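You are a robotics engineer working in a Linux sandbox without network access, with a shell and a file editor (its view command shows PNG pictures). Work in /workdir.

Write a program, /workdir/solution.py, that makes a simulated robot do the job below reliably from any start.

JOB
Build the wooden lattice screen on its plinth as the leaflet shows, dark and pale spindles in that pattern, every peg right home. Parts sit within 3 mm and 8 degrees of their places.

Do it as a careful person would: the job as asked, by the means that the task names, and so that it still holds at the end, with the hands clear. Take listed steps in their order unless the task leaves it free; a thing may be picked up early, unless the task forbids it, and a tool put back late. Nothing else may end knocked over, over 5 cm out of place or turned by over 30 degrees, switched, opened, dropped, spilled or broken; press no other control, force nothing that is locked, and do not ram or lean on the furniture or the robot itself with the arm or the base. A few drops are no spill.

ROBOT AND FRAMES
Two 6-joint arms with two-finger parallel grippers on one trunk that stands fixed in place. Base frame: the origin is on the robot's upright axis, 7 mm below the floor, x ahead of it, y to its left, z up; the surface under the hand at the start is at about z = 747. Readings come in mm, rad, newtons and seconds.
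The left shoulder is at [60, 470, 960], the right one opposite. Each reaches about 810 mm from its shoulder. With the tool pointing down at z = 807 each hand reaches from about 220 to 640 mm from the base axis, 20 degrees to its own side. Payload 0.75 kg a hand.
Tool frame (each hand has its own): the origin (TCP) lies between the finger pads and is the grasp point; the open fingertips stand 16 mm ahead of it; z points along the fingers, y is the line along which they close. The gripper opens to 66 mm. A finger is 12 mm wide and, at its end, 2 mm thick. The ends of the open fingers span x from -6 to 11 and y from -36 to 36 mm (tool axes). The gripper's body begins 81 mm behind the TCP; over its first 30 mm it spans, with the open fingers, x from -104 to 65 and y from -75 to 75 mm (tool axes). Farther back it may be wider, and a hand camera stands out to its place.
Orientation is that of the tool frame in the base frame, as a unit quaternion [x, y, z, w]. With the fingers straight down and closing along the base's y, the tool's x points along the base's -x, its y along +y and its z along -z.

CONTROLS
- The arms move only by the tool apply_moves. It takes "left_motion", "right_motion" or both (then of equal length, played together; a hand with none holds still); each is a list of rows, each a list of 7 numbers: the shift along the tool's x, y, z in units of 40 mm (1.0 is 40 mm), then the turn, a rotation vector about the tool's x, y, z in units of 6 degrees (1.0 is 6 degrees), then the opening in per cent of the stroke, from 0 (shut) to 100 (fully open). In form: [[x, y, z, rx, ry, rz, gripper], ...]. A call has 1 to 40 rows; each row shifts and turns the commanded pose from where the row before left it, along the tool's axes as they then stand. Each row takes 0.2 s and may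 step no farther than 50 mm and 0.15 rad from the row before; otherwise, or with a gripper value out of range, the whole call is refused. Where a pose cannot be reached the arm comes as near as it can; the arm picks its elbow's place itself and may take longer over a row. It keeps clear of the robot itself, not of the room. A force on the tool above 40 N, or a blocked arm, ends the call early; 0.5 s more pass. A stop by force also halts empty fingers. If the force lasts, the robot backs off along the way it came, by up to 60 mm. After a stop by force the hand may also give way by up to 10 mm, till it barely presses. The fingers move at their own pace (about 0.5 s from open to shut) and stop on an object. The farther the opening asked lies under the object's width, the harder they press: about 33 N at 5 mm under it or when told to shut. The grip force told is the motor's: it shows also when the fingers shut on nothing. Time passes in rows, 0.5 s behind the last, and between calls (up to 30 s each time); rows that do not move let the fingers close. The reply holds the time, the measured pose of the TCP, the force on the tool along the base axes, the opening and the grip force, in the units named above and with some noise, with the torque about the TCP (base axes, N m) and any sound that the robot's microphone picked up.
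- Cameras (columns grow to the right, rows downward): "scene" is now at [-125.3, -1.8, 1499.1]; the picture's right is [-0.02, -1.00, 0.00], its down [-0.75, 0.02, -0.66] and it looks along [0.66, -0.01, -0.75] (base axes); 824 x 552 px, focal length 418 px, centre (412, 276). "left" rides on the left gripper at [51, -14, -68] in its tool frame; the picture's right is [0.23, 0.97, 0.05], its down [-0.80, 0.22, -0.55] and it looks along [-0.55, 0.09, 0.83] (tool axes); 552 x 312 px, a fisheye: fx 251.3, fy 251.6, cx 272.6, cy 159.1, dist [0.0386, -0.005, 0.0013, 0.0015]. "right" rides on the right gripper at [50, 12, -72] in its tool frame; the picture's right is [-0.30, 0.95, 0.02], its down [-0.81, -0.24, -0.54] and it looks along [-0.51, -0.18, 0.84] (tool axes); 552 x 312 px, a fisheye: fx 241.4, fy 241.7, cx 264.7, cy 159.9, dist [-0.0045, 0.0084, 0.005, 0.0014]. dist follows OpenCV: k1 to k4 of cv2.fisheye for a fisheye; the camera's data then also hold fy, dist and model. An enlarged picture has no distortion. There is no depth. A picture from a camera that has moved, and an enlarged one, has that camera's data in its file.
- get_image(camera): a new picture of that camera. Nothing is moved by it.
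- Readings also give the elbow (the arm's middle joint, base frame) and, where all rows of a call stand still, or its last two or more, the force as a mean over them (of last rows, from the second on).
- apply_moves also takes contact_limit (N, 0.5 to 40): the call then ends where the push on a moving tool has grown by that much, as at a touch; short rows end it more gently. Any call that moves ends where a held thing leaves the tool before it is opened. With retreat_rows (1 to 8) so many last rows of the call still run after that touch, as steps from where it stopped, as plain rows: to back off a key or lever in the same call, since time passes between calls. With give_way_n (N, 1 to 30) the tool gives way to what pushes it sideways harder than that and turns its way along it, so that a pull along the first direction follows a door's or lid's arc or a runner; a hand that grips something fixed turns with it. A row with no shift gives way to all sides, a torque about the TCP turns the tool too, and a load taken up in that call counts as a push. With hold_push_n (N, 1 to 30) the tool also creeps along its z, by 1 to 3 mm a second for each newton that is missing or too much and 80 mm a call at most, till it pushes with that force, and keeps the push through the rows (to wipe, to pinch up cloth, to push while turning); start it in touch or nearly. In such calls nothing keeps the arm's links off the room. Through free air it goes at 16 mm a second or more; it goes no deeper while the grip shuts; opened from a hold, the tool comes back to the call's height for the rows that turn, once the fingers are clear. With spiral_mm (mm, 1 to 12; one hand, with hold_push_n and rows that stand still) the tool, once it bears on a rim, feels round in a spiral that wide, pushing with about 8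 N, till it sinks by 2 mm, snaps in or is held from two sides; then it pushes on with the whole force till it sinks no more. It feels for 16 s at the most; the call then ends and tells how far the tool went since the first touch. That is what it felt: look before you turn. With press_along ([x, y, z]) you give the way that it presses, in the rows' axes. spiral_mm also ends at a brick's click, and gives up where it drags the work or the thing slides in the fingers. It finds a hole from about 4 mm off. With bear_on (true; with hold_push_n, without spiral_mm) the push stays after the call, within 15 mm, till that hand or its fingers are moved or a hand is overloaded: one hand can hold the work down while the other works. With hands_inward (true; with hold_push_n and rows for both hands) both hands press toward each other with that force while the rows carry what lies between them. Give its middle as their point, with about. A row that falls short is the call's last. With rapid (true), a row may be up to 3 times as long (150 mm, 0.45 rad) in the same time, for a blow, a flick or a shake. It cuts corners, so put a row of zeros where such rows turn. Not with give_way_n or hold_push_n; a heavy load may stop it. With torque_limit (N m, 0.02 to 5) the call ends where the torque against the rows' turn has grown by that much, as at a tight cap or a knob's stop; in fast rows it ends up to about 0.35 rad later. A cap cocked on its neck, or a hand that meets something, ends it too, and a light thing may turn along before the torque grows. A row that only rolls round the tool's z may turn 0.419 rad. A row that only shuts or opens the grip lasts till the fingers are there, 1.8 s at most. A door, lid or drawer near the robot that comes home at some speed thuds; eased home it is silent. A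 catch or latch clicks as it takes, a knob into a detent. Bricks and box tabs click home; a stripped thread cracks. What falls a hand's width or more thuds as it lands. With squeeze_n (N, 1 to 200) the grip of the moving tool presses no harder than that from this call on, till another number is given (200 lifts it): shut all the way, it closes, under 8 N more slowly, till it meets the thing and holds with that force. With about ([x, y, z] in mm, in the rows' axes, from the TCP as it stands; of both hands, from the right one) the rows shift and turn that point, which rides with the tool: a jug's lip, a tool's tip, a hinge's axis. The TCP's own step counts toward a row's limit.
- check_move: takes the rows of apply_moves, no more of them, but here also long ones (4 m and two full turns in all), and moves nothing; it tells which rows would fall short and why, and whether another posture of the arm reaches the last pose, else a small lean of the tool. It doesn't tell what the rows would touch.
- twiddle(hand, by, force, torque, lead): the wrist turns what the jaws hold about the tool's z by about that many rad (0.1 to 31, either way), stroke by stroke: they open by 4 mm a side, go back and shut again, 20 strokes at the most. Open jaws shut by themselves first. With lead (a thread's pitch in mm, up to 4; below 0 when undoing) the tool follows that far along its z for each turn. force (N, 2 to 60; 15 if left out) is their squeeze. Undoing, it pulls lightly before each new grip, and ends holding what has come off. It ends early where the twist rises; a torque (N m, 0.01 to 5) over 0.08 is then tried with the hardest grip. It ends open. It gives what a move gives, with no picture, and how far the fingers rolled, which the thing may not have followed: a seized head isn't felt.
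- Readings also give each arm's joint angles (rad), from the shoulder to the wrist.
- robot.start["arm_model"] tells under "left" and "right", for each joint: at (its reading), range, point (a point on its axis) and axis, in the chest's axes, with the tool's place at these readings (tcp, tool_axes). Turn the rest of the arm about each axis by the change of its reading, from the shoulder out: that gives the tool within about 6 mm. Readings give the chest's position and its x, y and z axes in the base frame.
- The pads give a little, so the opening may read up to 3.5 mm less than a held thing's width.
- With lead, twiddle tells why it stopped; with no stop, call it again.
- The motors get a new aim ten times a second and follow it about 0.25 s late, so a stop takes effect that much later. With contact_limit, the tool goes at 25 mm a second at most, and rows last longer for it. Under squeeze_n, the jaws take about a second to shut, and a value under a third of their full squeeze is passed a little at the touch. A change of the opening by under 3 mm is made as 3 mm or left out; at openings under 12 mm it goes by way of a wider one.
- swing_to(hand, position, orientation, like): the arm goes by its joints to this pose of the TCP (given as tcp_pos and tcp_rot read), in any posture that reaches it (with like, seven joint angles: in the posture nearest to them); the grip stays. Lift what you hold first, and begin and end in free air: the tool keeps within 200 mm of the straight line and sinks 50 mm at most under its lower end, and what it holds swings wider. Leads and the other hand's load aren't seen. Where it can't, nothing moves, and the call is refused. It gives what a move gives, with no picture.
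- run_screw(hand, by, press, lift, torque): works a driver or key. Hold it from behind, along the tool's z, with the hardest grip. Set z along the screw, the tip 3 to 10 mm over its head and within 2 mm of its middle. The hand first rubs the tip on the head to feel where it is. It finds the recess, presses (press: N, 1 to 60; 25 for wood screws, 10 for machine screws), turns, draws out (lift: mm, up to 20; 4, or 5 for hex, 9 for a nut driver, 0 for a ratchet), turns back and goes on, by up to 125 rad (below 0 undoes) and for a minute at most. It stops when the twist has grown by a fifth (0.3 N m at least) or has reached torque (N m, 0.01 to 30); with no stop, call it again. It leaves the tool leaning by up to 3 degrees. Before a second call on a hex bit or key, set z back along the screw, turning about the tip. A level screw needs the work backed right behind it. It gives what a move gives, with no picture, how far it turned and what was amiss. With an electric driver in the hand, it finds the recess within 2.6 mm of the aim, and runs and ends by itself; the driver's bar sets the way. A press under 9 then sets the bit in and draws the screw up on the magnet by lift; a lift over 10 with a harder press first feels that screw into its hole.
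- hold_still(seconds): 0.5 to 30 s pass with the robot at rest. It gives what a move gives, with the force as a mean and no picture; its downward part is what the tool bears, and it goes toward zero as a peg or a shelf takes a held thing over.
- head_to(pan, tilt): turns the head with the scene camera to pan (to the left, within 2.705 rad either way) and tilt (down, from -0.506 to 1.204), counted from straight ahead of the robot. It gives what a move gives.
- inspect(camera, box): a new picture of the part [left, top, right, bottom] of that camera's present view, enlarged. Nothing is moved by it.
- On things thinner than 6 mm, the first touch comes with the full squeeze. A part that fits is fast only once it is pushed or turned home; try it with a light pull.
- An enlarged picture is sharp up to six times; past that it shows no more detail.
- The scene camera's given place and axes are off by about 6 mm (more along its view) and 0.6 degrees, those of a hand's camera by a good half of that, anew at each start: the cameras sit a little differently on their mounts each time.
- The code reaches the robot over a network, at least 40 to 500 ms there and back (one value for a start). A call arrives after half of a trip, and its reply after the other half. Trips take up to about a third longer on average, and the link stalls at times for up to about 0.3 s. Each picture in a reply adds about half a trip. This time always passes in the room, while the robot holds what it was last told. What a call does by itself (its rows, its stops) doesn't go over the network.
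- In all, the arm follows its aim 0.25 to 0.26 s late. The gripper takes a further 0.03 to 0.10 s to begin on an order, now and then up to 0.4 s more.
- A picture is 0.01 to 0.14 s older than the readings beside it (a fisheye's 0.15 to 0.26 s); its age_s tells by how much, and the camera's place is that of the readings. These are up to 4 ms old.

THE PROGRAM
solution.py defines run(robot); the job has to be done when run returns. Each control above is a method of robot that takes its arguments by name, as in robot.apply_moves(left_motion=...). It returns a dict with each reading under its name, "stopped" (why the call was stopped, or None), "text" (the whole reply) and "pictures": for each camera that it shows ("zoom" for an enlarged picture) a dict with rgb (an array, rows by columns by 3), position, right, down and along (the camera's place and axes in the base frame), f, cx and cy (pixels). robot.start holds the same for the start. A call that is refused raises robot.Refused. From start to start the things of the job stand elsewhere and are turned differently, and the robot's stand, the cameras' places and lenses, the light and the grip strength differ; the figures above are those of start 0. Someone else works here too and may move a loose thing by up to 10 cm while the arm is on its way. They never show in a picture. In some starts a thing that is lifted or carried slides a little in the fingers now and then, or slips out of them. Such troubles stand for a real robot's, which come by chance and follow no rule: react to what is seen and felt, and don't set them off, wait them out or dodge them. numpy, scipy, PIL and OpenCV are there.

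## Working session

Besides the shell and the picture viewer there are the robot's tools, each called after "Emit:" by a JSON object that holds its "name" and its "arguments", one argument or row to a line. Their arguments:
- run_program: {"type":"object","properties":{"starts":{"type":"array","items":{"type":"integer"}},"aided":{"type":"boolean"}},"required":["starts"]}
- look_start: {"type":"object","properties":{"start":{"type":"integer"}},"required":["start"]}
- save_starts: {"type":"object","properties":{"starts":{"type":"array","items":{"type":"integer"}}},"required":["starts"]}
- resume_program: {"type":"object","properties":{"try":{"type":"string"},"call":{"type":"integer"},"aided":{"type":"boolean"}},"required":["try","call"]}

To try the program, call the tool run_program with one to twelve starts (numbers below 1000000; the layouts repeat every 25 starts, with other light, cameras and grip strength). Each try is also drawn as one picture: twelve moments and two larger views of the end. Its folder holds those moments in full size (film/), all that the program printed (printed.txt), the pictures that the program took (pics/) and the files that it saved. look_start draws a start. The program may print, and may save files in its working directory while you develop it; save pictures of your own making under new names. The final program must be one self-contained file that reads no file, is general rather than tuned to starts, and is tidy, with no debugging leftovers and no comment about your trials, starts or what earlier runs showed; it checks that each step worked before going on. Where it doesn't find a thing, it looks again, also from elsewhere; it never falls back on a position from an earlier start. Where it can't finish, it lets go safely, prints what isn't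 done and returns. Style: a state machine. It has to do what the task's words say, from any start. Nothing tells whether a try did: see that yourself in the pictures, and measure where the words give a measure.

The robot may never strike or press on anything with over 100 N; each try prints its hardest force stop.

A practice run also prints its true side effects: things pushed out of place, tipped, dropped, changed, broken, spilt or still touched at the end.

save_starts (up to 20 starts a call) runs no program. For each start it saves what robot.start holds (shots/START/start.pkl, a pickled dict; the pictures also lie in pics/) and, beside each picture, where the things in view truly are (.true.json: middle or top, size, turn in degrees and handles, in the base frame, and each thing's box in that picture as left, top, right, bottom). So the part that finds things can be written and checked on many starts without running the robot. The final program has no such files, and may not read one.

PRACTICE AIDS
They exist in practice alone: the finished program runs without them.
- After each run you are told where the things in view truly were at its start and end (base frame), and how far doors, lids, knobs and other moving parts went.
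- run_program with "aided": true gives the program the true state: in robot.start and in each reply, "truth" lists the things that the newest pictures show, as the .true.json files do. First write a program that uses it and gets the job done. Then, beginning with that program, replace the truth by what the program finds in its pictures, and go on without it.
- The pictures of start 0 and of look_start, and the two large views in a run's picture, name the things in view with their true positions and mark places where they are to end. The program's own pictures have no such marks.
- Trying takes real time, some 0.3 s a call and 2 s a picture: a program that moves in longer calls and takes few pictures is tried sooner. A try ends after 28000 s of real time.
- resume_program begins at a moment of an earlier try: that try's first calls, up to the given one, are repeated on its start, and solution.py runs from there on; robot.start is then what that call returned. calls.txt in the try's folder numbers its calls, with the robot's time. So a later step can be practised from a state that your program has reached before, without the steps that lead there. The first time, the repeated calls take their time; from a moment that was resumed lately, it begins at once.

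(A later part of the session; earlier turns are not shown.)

View /workdir/tmp/a.png

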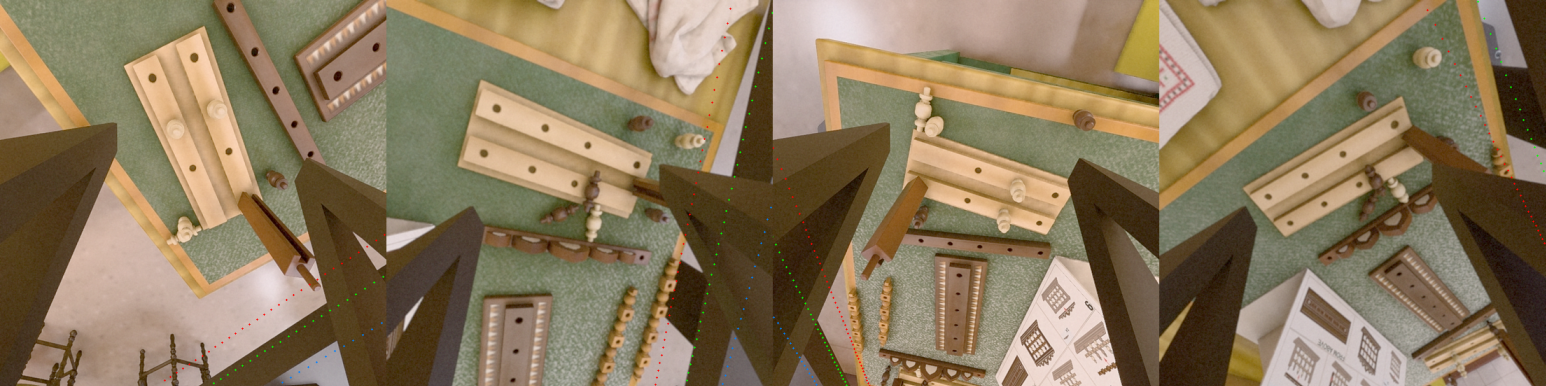

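```bash
cd /workdir && wc -l src/*.py exp/*.py tools/*.py && cat src/00_geometry.py src/10_camera.py
```

```text
   114 src/00_geometry.py
    75 src/10_camera.py
   245 src/20_arm.py
   193 src/30_mat.py
   205 src/40_shapes.py
   145 src/50_fitting.py
    55 src/60_leaflet.py
   238 src/62_finding.py
    69 exp/base.py
    28 exp/cam.py
    64 exp/dev.py
     5 exp/e1.py
    28 exp/e2.py
    33 exp/e3.py
    27 exp/e4.py
    49 exp/e5.py
    22 exp/e6.py
     2 exp/e7.py
    39 exp/e_cal.py
    15 exp/e_ins.py
    58 exp/mat.py
    17 tools/a1.py
    12 tools/a2.py
    27 tools/a3.py
    26 tools/a4.py
    19 tools/a5.py
    47 tools/a6.py
    23 tools/a7.py
    15 tools/a8.py
    15 tools/b1.py
    34 tools/b2.py
    13 tools/build.py
    14 tools/c1.py
    20 tools/c2.py
    17 tools/c3.py
    15 tools/c4.py
    21 tools/c5.py
    44 tools/lib.py
    15 tools/ls_starts.py
    24 tools/plot.py
  2127 total
"""Builds the wooden lattice screen on its plinth, as its leaflet shows.

Lengths are in mm, angles in rad unless said otherwise; poses are 4 x 4 frames in the base frame.
"""
import functools
import itertools

import cv2
import numpy as np

cv2.setNumThreads(1)

UP = np.array([0.0, 0.0, 1.0])


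class Setback(Exception):
    """A step did not work; it may be tried again."""


# ---------------------------------------------------------------- geometry

def unit(v):
    v = np.asarray(v, float)
    return v / (np.linalg.norm(v, axis=-1, keepdims=True) + 1e-12)


def norm(v):
    return np.linalg.norm(v, axis=-1)


def turn(vector):
    """The rotation matrix of a rotation vector."""
    return cv2.Rodrigues(np.array(vector, float))[0]


def turn_of(matrix):
    """The rotation vector of a rotation matrix."""
    skew = 0.5 * np.array([matrix[2, 1] - matrix[1, 2], matrix[0, 2] - matrix[2, 0], matrix[1, 0] - matrix[0, 1]])
    if np.trace(matrix) > 2.9999:
        return skew
    return cv2.Rodrigues(np.ascontiguousarray(matrix))[0].ravel()


def about_x(angle):
    c, s = np.cos(angle), np.sin(angle)
    return np.array([[1, 0, 0], [0, c, -s], [0, s, c]])


def about_y(angle):
    c, s = np.cos(angle), np.sin(angle)
    return np.array([[c, 0, s], [0, 1, 0], [-s, 0, c]])


def about_z(angle):
    c, s = np.cos(angle), np.sin(angle)
    return np.array([[c, -s, 0], [s, c, 0], [0, 0, 1]])


def wrap(angle):
    return (angle + np.pi) % (2 * np.pi) - np.pi


def heading(v):
    return np.arctan2(v[1], v[0])


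def frame(rotation=None, position=(0, 0, 0)):
    pose = np.eye(4)
    if rotation is not None:
        pose[:3, :3] = rotation
    pose[:3, 3] = position
    return pose


def inverse(pose):
    return frame(pose[:3, :3].T, -pose[:3, :3].T @ pose[:3, 3])


def carry(pose, points):
    """Points given in a frame, in that frame's parent."""
    return np.asarray(points) @ pose[:3, :3].T + pose[:3, 3]


def local(pose, points):
    """Points given in a frame's parent, in that frame."""
    return (np.asarray(points) - pose[:3, 3]) @ pose[:3, :3]


def shifted(pose, shift):
    return frame(pose[:3, :3], pose[:3, 3] + shift)


def nudged(pose, step):
    """The pose shifted by step[:3] and turned about its own origin by step[3:6], in the parent's axes."""
    return frame(turn(step[3:6]) @ pose[:3, :3], pose[:3, 3] + step[:3])


def step_between(start, end):
    return np.r_[end[:3, 3] - start[:3, 3], turn_of(end[:3, :3] @ start[:3, :3].T)]


def quaternion(matrix):
    vector = turn_of(matrix)
    half = norm(vector) / 2
    return [*map(float, unit(vector) * np.sin(half)), float(np.cos(half))]


def jacobian(function, x, eps=1e-3):
    value = function(x)
    return value, np.array([(function(x + eps * e) - value) / eps for e in np.eye(len(x))]).T


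def blur(image, sigma):
    return cv2.GaussianBlur(image, (0, 0), sigma)
# ---------------------------------------------------------------- cameras

def camera_pose(picture):
    u, _, v = np.linalg.svd(np.array([picture["right"], picture["down"], picture["along"]]).T)
    return frame(u @ v, picture["position"])


class View:
    """A pinhole picture, and the pose of the camera that took it."""

    def __init__(self, picture, owner):
        self.rgb = np.ascontiguousarray(picture["rgb"])
        self.f = float(picture["f"])
        self.centre = np.array([picture["cx"], picture["cy"]]) - 0.5
        self.size = np.array(self.rgb.shape[1::-1])
        self.owner = owner
        self.read_pose = camera_pose(picture)
        self.opening = getattr(owner, "opening", None)
        self.pose = owner.true_camera(self.read_pose)

    @property
    def eye(self):
        return self.pose[:3, 3]

    def edges(self):
        return Edges(self.rgb)

    @property
    def solids(self):
        """The fingers that stand in a hand camera's way."""
        if self.opening is None:
            return np.zeros((0, 6, 4))
        return finger_planes(self.pose @ inverse(self.owner.mount), self.opening, 0.6)

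    def project(self, points):
        seen = local(self.pose, points)
        return self.centre + self.f * seen[..., :2] / np.maximum(seen[..., 2:], 1.0)

    def rays(self, pixels):
        flat = (np.asarray(pixels, float) - self.centre) / self.f
        return unit(np.concatenate([flat, np.ones_like(flat[..., :1])], -1)) @ self.pose[:3, :3].T

    def on_level(self, pixels, z):
        rays = self.rays(pixels)
        return self.eye + rays * (z - self.eye[2]) / rays[..., 2:]

    def inside(self, pixels, margin=2):
        return ((pixels > margin) & (pixels < self.size - 1 - margin)).all(-1)


class Head:
    """The scene camera."""

    def __init__(self, robot):
        self.robot = robot
        self.error = np.zeros(6)
        self.whole = None

    def true_camera(self, read_pose):
        return nudged(read_pose, self.error)

    def overview(self, pan=0.0, tilt=0.82):
        self.robot.head_to(pan=pan, tilt=tilt)
        self.robot.hold_still(seconds=0.5)
        self.whole = View(self.robot.get_image(camera="scene")["pictures"]["scene"], self)
        return self.whole

    def look(self, point, radius):
        """An enlarged view of what lies within radius of a point."""
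        middle = self.whole.project(point)
        half = max(radius * self.whole.f / local(self.whole.pose, point)[2], self.whole.size[1] / 12)
        middle = np.clip(middle, half, self.whole.size - half)
        box = [int(round(v)) for v in (*(middle - half), *(middle + half))]
        return View(self.robot.inspect(camera="scene", box=box)["pictures"]["zoom"], self)
```

```bash
cd /workdir && cat src/20_arm.py
```

```text
# ---------------------------------------------------------------- arms

UPPER_ARM = np.array([59.55, 0.0, 300.0])
FOREARM = 300.0
HAND = 200.0
STROKE = 66.0
JOINT_LOW = np.array([-3.0, -1.75, 0.42, -2.9, -1.72, -2.9])
JOINT_HIGH = np.array([3.0, 1.17, 2.85, 2.9, 2.08, 2.9])
JOINT_JERK = np.array([1.6, 2.5, 2.2, 2.5, 2.5, 4.0]) * 1e-3


class Arm:
    """One arm with its gripper and camera. Its angles and poses are true ones: readings plus offsets."""

    def __init__(self, robot, side):
        self.robot = robot
        self.side = side
        self.sign = -1.0 if side == "left" else 1.0
        self.shoulder = np.array([60.0, -470.0 * self.sign, 960.0])
        self.offsets = np.zeros(6)
        self.mount_error = np.zeros(6)
        self.lens = robot.start["pictures"][side]
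        self.read(robot.start)
        self.read_mount = inverse(self.tool_at(self.read_joints)) @ camera_pose(self.lens)
        self.aim = self.read_joints.copy()
        self.bias = np.zeros(6)
        self.grip = STROKE

    # kinematics

    def links(self, q):
        """The elbow, the wrist, the six joint axes and the tool's pose."""
        waist = about_z(self.sign * q[0])
        upper = waist @ about_y(q[1])
        fore = upper @ about_y(q[2])
        rolled = fore @ about_z(self.sign * q[3])
        tool = rolled @ about_y(q[4]) @ about_z(self.sign * q[5])
        elbow = self.shoulder + upper @ UPPER_ARM
        wrist = elbow + FOREARM * fore[:, 2]
        axes = np.array([self.sign * UP, waist[:, 1], waist[:, 1], self.sign * fore[:, 2], rolled[:, 1],
                         self.sign * tool[:, 2]])
        return elbow, wrist, axes, frame(tool, wrist + HAND * tool[:, 2])

    def tool_at(self, q):
        return self.links(q)[3]

    def motion_per_joint(self, q, point):
        """How a point that rides with the tool shifts and turns with each joint."""
        elbow, wrist, axes, _ = self.links(q)
        pivots = np.array([self.shoulder, self.shoulder, elbow, wrist, wrist, wrist])
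        return np.vstack([np.cross(axes, point - pivots).T, axes.T])

    def postures(self, pose):
        """The joint angles that give a tool pose, with the wrist either way round."""
        wrist = pose[:3, 3] - HAND * pose[:3, 2] - self.shoulder
        upper, kink = np.hypot(UPPER_ARM[0], UPPER_ARM[2]), np.arctan2(UPPER_ARM[0], UPPER_ARM[2])
        cosine = (wrist @ wrist - upper ** 2 - FOREARM ** 2) / (2 * upper * FOREARM)
        bend = np.arccos(min(max(cosine, -1.0), 1.0))
        lean = (np.arctan2(np.hypot(wrist[0], wrist[1]), wrist[2])
                - np.arctan2(FOREARM * np.sin(bend), upper + FOREARM * np.cos(bend)))
        rest = (about_z(heading(wrist)) @ about_y(lean + bend)).T @ pose[:3, :3]
        q = np.array([self.sign * heading(wrist), lean - kink, bend + kink, self.sign * heading(rest[:, 2]),
                      np.arctan2(np.hypot(rest[0, 2], rest[1, 2]), rest[2, 2]),
                      self.sign * np.arctan2(rest[2, 1], -rest[2, 0])])
        return q, np.array([*q[:3], wrap(q[3] + np.pi), -q[4], wrap(q[5] + np.pi)])

    def nearest_posture(self, pose, near):
        return min(self.postures(pose), key=lambda q: np.abs(q - near).sum())

    def reach(self, pose, near=(0, 0, 0, 0, 3, 0)):
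        """The joint angles within their ranges that give a tool pose, or None."""
        usable = [q for q in self.postures(pose) if (q > JOINT_LOW).all() and (q < JOINT_HIGH).all()]
        return min(usable, key=lambda q: np.abs(q - near).sum(), default=None)

    # readings

    def read(self, reply):
        x, y, z, w = unit(reply[self.side + "_tcp_rot"])
        pose = frame(turn(unit([x, y, z]) * 2 * np.arctan2(norm([x, y, z]), w)), reply[self.side + "_tcp_pos"])
        self.read_joints = self.nearest_posture(pose, np.delete(reply[self.side + "_joint angles"], 2))
        self.opening = float(reply[self.side + "_opening"])
        self.force = np.array(reply.get(self.side + "_mean force", reply[self.side + "_ft_force"]))
        self.stopped = reply["stopped"]
        self.report = reply["text"]

    @property
    def joints(self):
        return self.read_joints + self.offsets

    @property
    def pose(self):
        return self.tool_at(self.joints)

    @property
    def mount(self):
        return nudged(self.read_mount, self.mount_error)

    def joints_behind(self, read_camera):
        """The joint readings that belong to a camera pose as read."""
        return self.nearest_posture(read_camera @ inverse(self.read_mount), self.read_joints)

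    def true_camera(self, read_camera):
        return self.tool_at(self.joints_behind(read_camera) + self.offsets) @ self.mount

    def look(self, point=None, radius=None):
        """An enlarged view of what lies within radius of a point, or else the widest one."""
        size = np.array(self.lens["rgb"].shape[1::-1])
        middle, half = np.array([self.lens["cx"], 0.0]), 0.44 * size[1]
        if point is not None:
            seen = local(self.pose @ self.mount, point)
            angle = np.arctan2(norm(seen[:2]), seen[2])
            middle = np.array([self.lens["cx"], self.lens["cy"]]) + self.lens["f"] * angle * unit(seen[:2])
            half = np.clip(self.lens["f"] * np.arctan(radius / norm(seen)), size[0] / 12, half)
        middle = np.clip(middle, half, size - half)
        box = [int(round(v)) for v in (*(middle - half), *(middle + half))]
        view = View(self.robot.inspect(camera=self.side, box=box)["pictures"]["zoom"], self)
        view.read_joints = self.joints_behind(view.read_pose)
        return view

    # motion

    def lag(self, q, way):
        """How far the joints come to rest from their aim after moving this way: sag and friction."""
        elbow, wrist, axes, tool = self.links(q)
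        out = np.cross(axes[1], UP)
        load = out @ (8.2 * elbow + 8.1 * wrist + 3.1 * tool[:3, 3] - 19.4 * self.shoulder) / 1000
        sag = np.array([0, 2.1 * load + 0.7, 6 + 1.4 * load, 0, -1, 0])
        friction = np.array([1.5, 1.47 * load + 3.7, 5.4, 2.4, 3.5, 4.0])
        return (sag - way * friction) * 1e-3

    def swing(self, q):
        """Goes by the joints, through free air."""
        aim = q - self.offsets - self.lag(q, np.tanh((q - self.joints) / 0.004))
        pose = self.tool_at(aim)
        try:
            reply = self.robot.swing_to(hand=self.side, position=pose[:3, 3].tolist(),
                                        orientation=quaternion(pose[:3, :3]), like=np.insert(aim, 2, 0).tolist())
        except self.robot.Refused:
            return self.follow([q])
        self.aim, self.bias = aim, np.zeros(6)
        self.read(reply)

    def rows_to(self, aims):
        rows, before = [], self.aim
        for aim in aims:
            change = aim - before
            count = int(max(np.abs(change[:3]).sum() / 0.07, np.abs(change).sum() / 0.145)) + 1
            poses = [self.tool_at(before + change * k / count) for k in range(count + 1)]
            for start, end in zip(poses, poses[1:]):
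                step = inverse(start) @ end
                rows.append([*map(float, step[:3, 3] / 40), *map(float, np.degrees(turn_of(step[:3, :3])) / 6),
                             float(100 * self.grip / STROKE)])
            before = aim
        return rows

    def play(self, aims, **options):
        rows = self.rows_to(aims)
        self.aim = aims[-1]
        for first in range(0, len(rows), 40):
            self.read(self.robot.apply_moves(**{self.side + "_motion": rows[first:first + 40]}, **options))
            if self.stopped:
                self.aim, self.bias = self.read_joints - self.lag(self.joints, 0), np.zeros(6)
                break

    def follow(self, path, **options):
        """Passes through joint postures, aiming past each by what the joints will lag."""
        aims, before = [], self.joints
        for q in path:
            way = np.tanh((q - before) / 0.001)
            if not aims and len(path) > 1:
                aims.append(before - self.offsets - self.lag(before, 0.8 * way) - self.bias)
            aims.append(q - self.offsets - self.lag(q, way) - self.bias)
            before = q
        self.play(aims, **options)
        if not self.stopped:
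            self.bias += 0.6 * np.abs(way) * np.clip(self.joints - before, -0.008, 0.008)

    def line(self, start, goal, step, near):
        """Joint postures along the straight line between two poses, or None where it leaves the reach."""
        change = step_between(start, goal)
        count = int(max(norm(change[:3]) / step, norm(change[3:]) / (0.005 * step))) + 1
        path = []
        for k in range(1, count + 1):
            q = self.reach(nudged(start, change * k / count), near)
            if q is None or np.abs(q - near).max() > 0.03 * step + 0.1:
                return None
            path.append(q)
            near = q
        return path

    def glide(self, goal, step=12.0):
        """Moves the tool along a straight line, by so many mm a row."""
        path = self.line(self.pose, goal, step, self.joints)
        if path is None:
            raise Setback("a straight move leaves the arm's reach")
        self.follow(path)

    def settle(self, goal, point=(0, 0, 0), slack=(0.5, 0.5, 2.0, 0.015, 0.015, 0.015), tries=5):
        """Trims the pose of a point of the tool, with those joints whose jerk costs least. Returns the miss."""
        tip = frame(position=point)
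        for attempt in range(tries + 1):
            now = self.pose @ tip
            miss = step_between(now, goal @ tip) / slack
            if norm(miss) < 1.4 or attempt == tries:
                return miss * slack
            effect = self.motion_per_joint(self.joints, now[:3, 3]) / np.array(slack)[:, None]
            best, best_cost = None, np.inf
            for used in itertools.product((0.0, 1.0), repeat=6):
                part = effect * used
                change = np.linalg.solve(part.T @ part + 100 * np.eye(6), part.T @ miss)
                cost = norm(part @ change - miss) ** 2 + ((part * JOINT_JERK) ** 2).sum()
                if any(used) and cost < best_cost:
                    best, best_cost = change, cost
            self.follow([self.joints + best])

    def set_grip(self, opening, **options):
        self.grip = float(np.clip(opening, 0, STROKE))
        self.play([self.aim], **options)

    def leaning(self, position, lean, veer=0.0, roll=0.0):
        """Joint angles with the tool at a place, or as near as it gets, pointing down and leaning outward.

        In degrees, veer turns the lean and roll the tool.
        """
        for k in range(40):
            way = heading(position - self.shoulder) + self.sign * np.radians(veer) * 0.9 ** k
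            axes = about_z(way) @ about_y(np.radians(180 - lean - 3 * k)) @ about_z(self.sign * np.radians(roll))
            q = self.reach(frame(axes, position + 10 * k * unit((self.shoulder - position) * [1, 1, 0])))
            if q is not None:
                return q
        raise Setback("a place is out of reach")

    def vantages(self, eye, point):
        """The joint angles that put the camera at a place and show a point clear of the fingers, easiest first."""
        along = unit(point - eye)
        right = unit(np.cross(along, [1.0, 0.1, 0.0]))
        axes = np.c_[right, np.cross(along, right), along]
        found = [self.reach(frame(axes @ about_z(roll) @ turn([-0.15, 0, 0]), eye) @ inverse(self.mount))
                 for roll in np.radians(np.arange(0, 360, 15))]
        found = [q for q in found if q is not None and self.tool_at(q)[2, 2] < -0.6]
        return sorted(found, key=lambda q: abs(q[3]) + 0.5 * abs(q[5]) + 2 * self.tool_at(q)[2, 2])

    @property
    def rest(self):
        return self.leaning(self.shoulder + [190, 0, 150], 0)
```

```bash
cd /workdir && cat src/30_mat.py src/40_shapes.py
```

```text
# ---------------------------------------------------------------- the mat, and calibration on it

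def log_colour(rgb):
    return np.log(np.asarray(rgb, np.float32) + 4)


def greenness(logs):
    return 1.3 * logs[..., 1] - logs[..., 0] - 0.3 * logs[..., 2]


def like_felt(logs, felt, slack=1.0):
    """Where log colours are those of the mat's felt."""
    change = logs - felt
    tint = np.hypot((change[..., 1] - change[..., 0]) / 0.16, (change[..., 1] - change[..., 2]) / 0.25)
    return (tint < slack) & (np.abs(change[..., 1]) < 0.6 * slack)


def felt_colour(logs):
    """The log colour of the felt, from pixels of which a good share shows it."""
    logs = logs[(logs[:, 1] > np.log(40)) & (logs[:, 1] < np.log(235))]
    if len(logs) < 200:
        return None
    green = logs[:, 1] - logs[:, 0] + 0.3 * np.minimum(logs[:, 1] - logs[:, 2], 0.5)
    return np.median(logs[green >= np.percentile(green, 75)], 0)


class Chart:
    """A level grid of cells: rows run along a frame's x, columns along its y."""

    def __init__(self, pose, low, high, cell):
        self.pose, self.low, self.cell = pose, np.array(low, float), cell
        self.shape = tuple(int(v) for v in (np.array(high) - low) / cell)

    def points(self, cells, height=0.0):
        flat = self.low + np.asarray(cells) * self.cell
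        return carry(self.pose, np.concatenate([flat, np.full_like(flat[..., :1], height)], -1))

    def cells(self, points):
        return (local(self.pose, points)[..., :2] - self.low) / self.cell

    def draw(self, view, image, height=0.0):
        """A view's image as it falls on the grid at a height, and where it does."""
        coarse = np.meshgrid(*(np.arange(-4, n + 4, 4) + 1.5 for n in self.shape), indexing="ij")
        pixels = np.clip(view.project(self.points(np.stack(coarse, -1), height)), -2000, 3000).astype(np.float32)
        pixels = cv2.resize(pixels, None, fx=4, fy=4)[4:4 + self.shape[0], 4:4 + self.shape[1]]
        return cv2.remap(image, pixels, None, cv2.INTER_LINEAR), view.inside(pixels)


def find_mat(view, z):
    """The pose of the green mat: x away from the robot, y to the left."""
    chart = Chart(frame(position=(0, 0, z)), (100, -900), (1100, 900), 3.0)
    logs = blur(log_colour(chart.draw(view, view.rgb)[0]), 1)
    felt = felt_colour(logs[70:190, 210:390].reshape(-1, 3))
    if felt is None:
        return None
    mask = cv2.morphologyEx(like_felt(logs, felt).astype(np.uint8), cv2.MORPH_OPEN, np.ones((3, 3)))
    count, labels, stats, _ = cv2.connectedComponentsWithStats(cv2.dilate(mask, np.ones((13, 13))))
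    if count < 2:
        return None
    cells = np.argwhere((labels == 1 + np.argmax(stats[1:, cv2.CC_STAT_AREA])) & (mask > 0))
    middle, size, angle = cv2.minAreaRect(cells.astype(np.float32))
    if not (650 < max(size) * chart.cell < 1000 and 380 < min(size) * chart.cell < 650):
        return None
    return frame(about_z(np.radians((angle + 45) % 90 - 45)), chart.points(middle))


class Mat:
    """A map of the speckle of the felt, against which any camera's pose can be measured."""

    HALF = np.array([270, 430])
    PATCH = 32

    def __init__(self, pose, views):
        self.pose = pose
        self.chart = Chart(pose, -self.HALF - 60, self.HALF + 60, 1.0)
        layers = [self.speckle(view, self.chart) for view in views]
        seen = sum(mask for _, mask in layers)
        self.map = sum(speckle for speckle, _ in layers) / np.maximum(seen, 1)
        self.known = (seen > 0).astype(np.float32)

    @property
    def z(self):
        return self.pose[2, 3]

    @staticmethod
    def speckle(view, chart):
        rgb, seen = chart.draw(view, view.rgb)
        logs = log_colour(rgb)
        smooth = blur(logs, 1.5)
        felt = felt_colour(smooth[::3, ::3][seen[::3, ::3]])
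        mask = seen & (like_felt(smooth, felt, 1.4) if felt is not None else False)
        mask = cv2.erode(mask.astype(np.uint8), np.ones((5, 5))).astype(np.float32)

        def mean(image, sigma):
            return blur(image * mask, sigma) / (blur(mask, sigma) + 1e-4)

        grey = logs.mean(2)
        band = (mean(grey, 0.7) - mean(grey, 2.5)) * mask
        return band / np.sqrt(mean(band * band, 4) + 2e-5), mask

    def match(self, view, search):
        """Pixels of a view, and the points of the map that they show."""
        corners = view.rays(np.array([[0, 0], [0, 1], [1, 0], [1, 1]]) * view.size)
        reach = np.minimum((view.eye[2] - self.z) / np.maximum(-corners[:, 2:], 1e-3), 480)
        cells = self.chart.cells(view.eye + corners * reach)
        low = np.maximum(cells.min(0), 55).astype(int)
        high = np.minimum(cells.max(0), np.array(self.chart.shape) - 55).astype(int)
        size, pairs = self.PATCH, []
        if (high - low > size).all():
            speckle, mask = self.speckle(view, Chart(self.pose, self.chart.low + low, self.chart.low + high, 1.0))
            stride = int(np.clip(np.sqrt(mask.sum() / 70), 14, 32))
            for i, j in itertools.product(*(range(0, n - size, stride) for n in mask.shape)):
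                felt = mask[i:i + size, j:j + size]
                if felt.mean() < 0.4:
                    continue
                a, b = low + (i, j) - search
                area = self.map[a:a + size + 2 * search, b:b + size + 2 * search]
                score = cv2.matchTemplate(area, speckle[i:i + size, j:j + size], cv2.TM_CCORR) / felt.sum()
                score *= np.sign(score.max() + score.min())  # seen from behind, the felt's relief shows reversed
                _, best, _, (v, u) = cv2.minMaxLoc(score)
                if best < 0.35 or min(u, v) == 0 or max(u, v) == 2 * search:
                    continue
                middle = np.argwhere(felt * self.known[a + u:a + u + size, b + v:b + v + size]).mean(0)
                fine = [peak_offset(score[u - 1:u + 2, v]), peak_offset(score[u, v - 1:v + 2])]
                pairs.append([low + (i, j) + middle, middle + (a + u, b + v) + fine])
        points = self.chart.points(np.reshape(pairs, (-1, 2, 2)))
        return view.project(points[:, 0]), points[:, 1]

    def locate(self, view, searches, doubt):
        """Corrects a view's pose, which is in doubt by so many mm. Returns the matches that agree with it."""
        start, step = view.pose, np.zeros(6)
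        spread = doubt * np.array([1, 1, 1, 0.003, 0.003, 0.003])
        for search in searches:
            pixels, points = self.match(view, search)
            if len(pixels) < 8:
                view.pose = start
                return None

            def misses(x):
                view.pose = nudged(start, x * spread)
                return (view.project(points) - pixels).ravel() * 250 / view.f

            for scale in np.geomspace(search, 0.4, 7):
                miss, slope = jacobian(misses, step)
                weight = np.repeat(1 / (scale ** 2 + norm(miss.reshape(-1, 2)) ** 2), 2)
                step = step - np.linalg.solve(slope.T * weight @ slope + np.eye(6), slope.T @ (weight * miss) + step)
            good = norm(misses(step).reshape(-1, 2)) < 0.8
        if good.sum() < max(8, 0.6 * len(good)):
            view.pose = start
            return None
        return pixels[good], points[good]


def peak_offset(three):
    """Where the parabola through three samples peaks, from the middle one."""
    return 0.5 * (three[0] - three[2]) / np.minimum(three[0] - 2 * three[1] + three[2], -1e-9)


def calibrate(head, arms, mat, sightings):
    """Fits the errors of the head, the joints and the hand cameras to sightings of the mat. Returns its height."""
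    arm_spread = [0.02, 0.012, 0.015, 0.06, 0.02, 0.06, 3.5, 3.5, 3.5, 0.005, 0.005, 0.002]
    spread = np.array([7, 7, 7, 0.012, 0.012, 0.012, 15] + 2 * arm_spread)
    eye = head.whole.read_pose[:3, 3]
    sightings = [(view, pixels, (points - eye - head.error[:3]) @ turn(head.error[3:]))
                 for view, pixels, points in sightings]

    def misses(x, view, pixels, rays, wobble=0.0):
        x = x * spread
        own = x[7 + 12 * arms.index(view.owner):][:12]
        rays = rays @ turn(x[3:6]).T
        points = eye + x[:3] + rays * (mat.z + x[6] - eye[2] - x[2]) / rays[:, 2:]
        view.pose = view.owner.tool_at(view.read_joints + own[:6] + wobble) @ nudged(view.owner.read_mount, own[6:])
        return (view.project(points) - pixels).ravel() * 500 / view.f

    x = np.zeros(len(spread))
    for iteration in range(5):
        normal, pull = np.eye(len(x)), x.copy()
        for sighting in sightings:
            miss, slope = jacobian(lambda x: misses(x, *sighting), x)
            loose = jacobian(lambda w: misses(x, *sighting, 0.0007 * w), np.zeros(6))[1]
            both = np.c_[slope, miss]
            weighed = both - loose @ np.linalg.solve(loose.T @ loose + np.eye(6), loose.T @ both)
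            trust = 1 / max(1.0, miss @ weighed[:, -1] / (30 + 0.5 * len(miss))) ** 2 if iteration > 1 else 1.0
            normal += trust * slope.T @ weighed[:, :-1]
            pull += trust * slope.T @ weighed[:, -1]
        x = x - np.linalg.solve(normal, pull)
    for sighting in sightings:
        misses(x, *sighting)
    x = x * spread
    head.error = x[:6]
    for arm, own in zip(arms, x[7:].reshape(2, 12)):
        arm.offsets, arm.mount_error = own[:6], own[6:]
    return mat.z + x[6]
# ---------------------------------------------------------------- the shapes of the parts

COLUMNS = np.array([-78.0, -26.0, 26.0, 78.0])
POSTS = np.array([-130.0, 130.0])
SPINDLE_PROFILE = [(4.4, 10.4), (7.05, 9.05), (9.5, 5.4), (10.9, 6.8), (12, 4.6), (13.9, 4.6), (15.4, 7.4),
                   (17.7, 8.35), (20, 7.8), (20.01, 3.9), (27.75, 3.9), (29, 2.65), (29.01, 0)]
ARCHES = [(0, 31, 40), (56, 24, 28), (-56, 24, 28), (98, 16, 17), (-98, 16, 17)]
CHAMFER = 1.05


def box_planes(pose, boxes, margin=0.0):
    """Boxes (middle and half size, in a frame) as the six planes of each: normal and offset, in the parent."""
    normals = np.vstack([pose[:3, :3].T, -pose[:3, :3].T])
    offsets = carry(pose, boxes[:, :3]) @ normals.T + np.tile(boxes[:, 3:], 2) + margin
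    return np.concatenate([np.broadcast_to(normals, (len(boxes), 6, 3)), offsets[..., None]], -1)


def finger_planes(tool, opening, margin):
    """The two wedge-shaped fingers and their roots, each as six planes."""
    wedges = []
    for side in (-1, 1):
        normals = unit([(0, -side, -0.1), (0, side, 0.41), (1, 0, 0.2), (-1, 0, 0.42), (0, 0, 1), (0, 0, -1)])
        y = side * opening / 2
        points = np.array([(0, y, 17), (0, y + 1.5 * side, 17), (8, 0, 17), (-0.5, 0, 17), (0, 0, 17), (0, 0, -45)])
        normals = normals @ tool[:3, :3].T
        wedges.append(np.c_[normals, (normals * carry(tool, points)).sum(1) + margin])
    roots = np.array([(0, side * (opening / 2 + 16), -52, 29, 10, 11) for side in (-1, 1)])
    return np.vstack([wedges, box_planes(tool, roots, margin)])


def heights_over(points, solids):
    """How far each point lies outside each of the six planes of each solid."""
    planes = np.float32(solids).reshape(-1, 4)
    return (planes[:, :3] @ np.float32(points).T - planes[:, 3:]).reshape(len(solids), 6, len(points))


def hidden(points, eye, solids):
    """Which points the eye cannot see for the solids."""
    heights = heights_over(points, solids)
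    rate = heights_over(eye[None], solids) - heights + 1e-9
    crossing = -heights / rate
    return (np.where(rate < 0, crossing, 0).max(1) < np.where(rate > 0, crossing, 1).min(1)).any(0)


def gaps(points, solids):
    """About how far each point lies outside each solid."""
    return heights_over(points, solids).max(1)


def strokes(corners, spacing):
    """Points and tangents along a chain of straight lines."""
    rows = []
    for start, end in zip(np.array(corners, float), np.array(corners[1:], float)):
        count = int(np.clip(np.sqrt(norm(end - start) * 20) / spacing, 1, 40))
        rows += [np.r_[start + (end - start) * (k + 0.5) / count, unit(end - start)] for k in range(count)]
    return np.array(rows)


class Turned:
    """A body turned about z, given by pairs of height and radius from the bottom up."""

    def __init__(self, profile):
        self.profile = profile
        self.flanks = strokes(profile, 2.6)
        slopes, rings = unit(np.diff(profile, axis=0)), []
        for corner, before, after in zip(profile[1:], slopes, slopes[1:]):
            bend = before[1] * after[0] - before[0] * after[1]
            if bend > 0:
                angles = np.linspace(0, 2 * np.pi, int(8 + 3 * corner[1]), endpoint=False)
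                rings += [(*corner, angle, bend, *before, *after) for angle in angles]
        self.rings = np.array(rings)

    def contour(self, eye):
        """Points and tangents of the outline and of the sharp rims."""
        far, bearing = norm(eye[:2]) + 1e-6, heading(eye)
        z, r, dz, dr = self.flanks.T
        cosine = (r + dr * (eye[2] - z) / np.maximum(dz, 1e-6)) / far
        rows = []
        for angle in bearing + np.arccos(np.clip(cosine, -1, 1)) * [[-1], [1]]:
            c, s = np.cos(angle), np.sin(angle)
            rows.append(np.array([r * c, r * s, z, dr * c, dr * s, dz]).T[np.abs(cosine) < 1])
        z, r, angle, bend = self.rings[:, :4].T
        before, after = (dz * (far * np.cos(angle) - r) > dr * (eye[2] - z)
                         for dz, dr in (self.rings[:, 4:6].T, self.rings[:, 6:].T))
        c, s = np.cos(bearing + angle), np.sin(bearing + angle)
        rows.append(np.array([r * c, r * s, z, -s, c, 0 * c]).T[np.where(bend > 0.9, before | after, before ^ after)])
        return np.vstack(rows)

    def hides(self, points, eye):
        march = points[:, None] + unit(eye - points)[:, None] * 0.7 * 1.21 ** np.arange(22)[:, None]
        radii = np.interp(march[..., 2], *self.profile.T, left=0, right=0)
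        return (np.hypot(march[..., 0], march[..., 1]) < radii - 0.15).any(1)


class Shape:
    """A part's form at a scale: boxes that hold it, sharp edges, holes from above and turned sections."""

    def __init__(self, scale):
        self.scale = scale
        self.blocks = np.zeros((0, 6))
        self.boxes = np.zeros((0, 6))
        self.edges = np.zeros((0, 6))
        self.holes = np.zeros((0, 4))
        self.turned = []

    def add_box(self, middle, half):
        self.boxes = np.vstack([self.boxes, self.scale * np.r_[middle, half]])

    def add_edges(self, corners):
        self.edges = np.vstack([self.edges, strokes(self.scale * np.array(corners), 4.0)])

    def add_block(self, middle, half):
        self.add_box(middle, half)
        self.blocks = np.vstack([self.blocks, self.boxes[-1]])
        for axis, a, b in itertools.product(range(3), (-1, 1), (-1, 1)):
            self.add_edges([middle + np.roll([end, a, b], axis) * half for end in (-1, 1)])

    def add_holes(self, xs, y, z, radius):
        self.holes = np.vstack([self.holes, [self.scale * np.array([x, y, z, radius]) for x in xs]])

    def add_turned(self, profile):
        self.turned.append(Turned(self.scale * np.array(profile, float)))

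    def skin(self):
        """Points spread over the faces of the boxes."""
        points = []
        for box in self.boxes:
            grid = np.array(list(itertools.product(*(np.linspace(-1, 1, int(half / 3.5) + 2) for half in box[3:]))))
            points.append(box[:3] + box[3:] * grid[np.abs(grid).max(1) == 1])
        return np.vstack(points)

    def aspects(self):
        """Short outlines as seen from afar, at every ten degrees from z toward x."""
        outlines = [np.hstack(self.outline(about_y(np.radians(angle))[:, 2] * 500)) for angle in range(0, 91, 10)]
        return np.array([rows[np.linspace(0, len(rows) - 1, 48).astype(int)] for rows in outlines])

    def rims(self, eye):
        """The outline of the dark of each hole."""
        angles = np.arange(16) * np.pi / 8
        out = np.c_[np.cos(angles), np.sin(angles), 0 * angles]
        rims = self.holes[:, None, :3] + self.holes[:, None, 3:] * out
        facing = ((eye - rims) * (UP - out)).sum(-1, keepdims=True) > 0
        rims = rims + CHAMFER * self.scale * np.where(facing, -UP, out)
        rows = np.concatenate([rims, np.broadcast_to(np.cross(UP, out), rims.shape)], -1)
        return rows[unit(eye - self.holes[:, :3])[:, 2] > 0.3].reshape(-1, 6)

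    def outline(self, eye):
        """Points and tangents of the edges that show from an eye, all in the part's frame."""
        rows = np.vstack([self.edges, *(body.contour(eye) for body in self.turned)])
        rows = np.vstack([rows[~hidden(rows[:, :3], eye, box_planes(frame(), self.blocks, -0.15))], self.rims(eye)])
        for body in self.turned:
            rows = rows[~body.hides(rows[:, :3], eye)]
        return rows[:, :3], rows[:, 3:]


def make_shapes(scale):
    """The shapes of the kit. Long parts lie along their x, with the origin in the middle of the underside."""
    shapes = {kind: Shape(scale) for kind in ("plinth", "spindle", "bar", "stile", "rail", "crest", "rack")}
    plinth, spindle, bar, stile, rail, crest, rack = shapes.values()

    plinth.add_block((0, 0, 6), (159.5, 49.5, 5.5))
    plinth.add_block((0, 0, 18), (150, 20, 6))
    plinth.add_holes(COLUMNS, 0, 24, 4.25)
    plinth.add_holes(POSTS, 0, 24, 5.15)

    spindle.add_turned([(-z, r) for z, r in SPINDLE_PROFILE[::-1]] + SPINDLE_PROFILE)
    for half in ((10, 10, 8), (8, 8, 20), (3.9, 3.9, 29)):
        spindle.add_box((0, 0, 0), half)

    for x in COLUMNS:
        bar.add_block((x, 0, 10), (10, 10, 10))
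    for x in (-120.25, 120.25):
        bar.add_block((x, 0, 10), (3.75, 3.75, 8))
    bar.add_holes(COLUMNS, 0, 20, 4.2)
    bar.add_box((0, 0, 10), (116, 8.5, 8.5))
    bar.blocks = np.vstack([bar.blocks, bar.boxes[-1]])

    stile.add_block((-3.5, 0, 80), (8.5, 12, 80))
    for y in (-8.4, 8.4):
        stile.add_block((8.5, y, 80), (3.5, 3.6, 80))
    joint = (np.abs(stile.edges[:, 0] - 5 * scale) < 0.01) & (np.abs(stile.edges[:, 1]) > 4 * scale)
    stile.edges = stile.edges[~joint]
    stile.add_turned([(160, 3.9), (186.75, 3.9), (188, 2.65), (188.01, 0)])
    stile.add_turned([(-12.01, 0), (-12, 3.6), (-10.75, 4.85), (0, 4.85)])
    stile.add_box((0, 0, 88), (4.5, 4.5, 100))

    rail.add_block((0, 0, 9), (146, 12, 9))
    rail.add_holes([*COLUMNS, *POSTS], 0, 18, 4.25)

    crest.add_block((0, 0, 5), (146, 12, 5))
    crest.add_holes(POSTS, 0, 10, 4.25)
    for x, half, height in ARCHES:
        crest.add_box((x, 0, 10 + height / 2), (half, 7, height / 2))
        crest.blocks = np.vstack([crest.blocks, scale * np.array([x, 0, 10, 0.8 * half, 7, 0.55 * height])])
        arch = [(1, 0), (0.95, 0.3), (0.78, 0.58), (0.47, 0.82), (0, 1)]
        for y, side in itertools.product((-7, 7), (-1, 1)):
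            crest.add_edges([(x + side * half * u, y, 10 + height * v) for u, v in arch])

    rack.add_block((0, 0, 2.25), (125, 52, 2.25))
    for y in (-27, 27):
        rack.add_block((0, y, 10.5), (120, 15, 6))
        rack.add_holes((-100, -40, 20), y, 16.5, 4.25)
    return shapes
```

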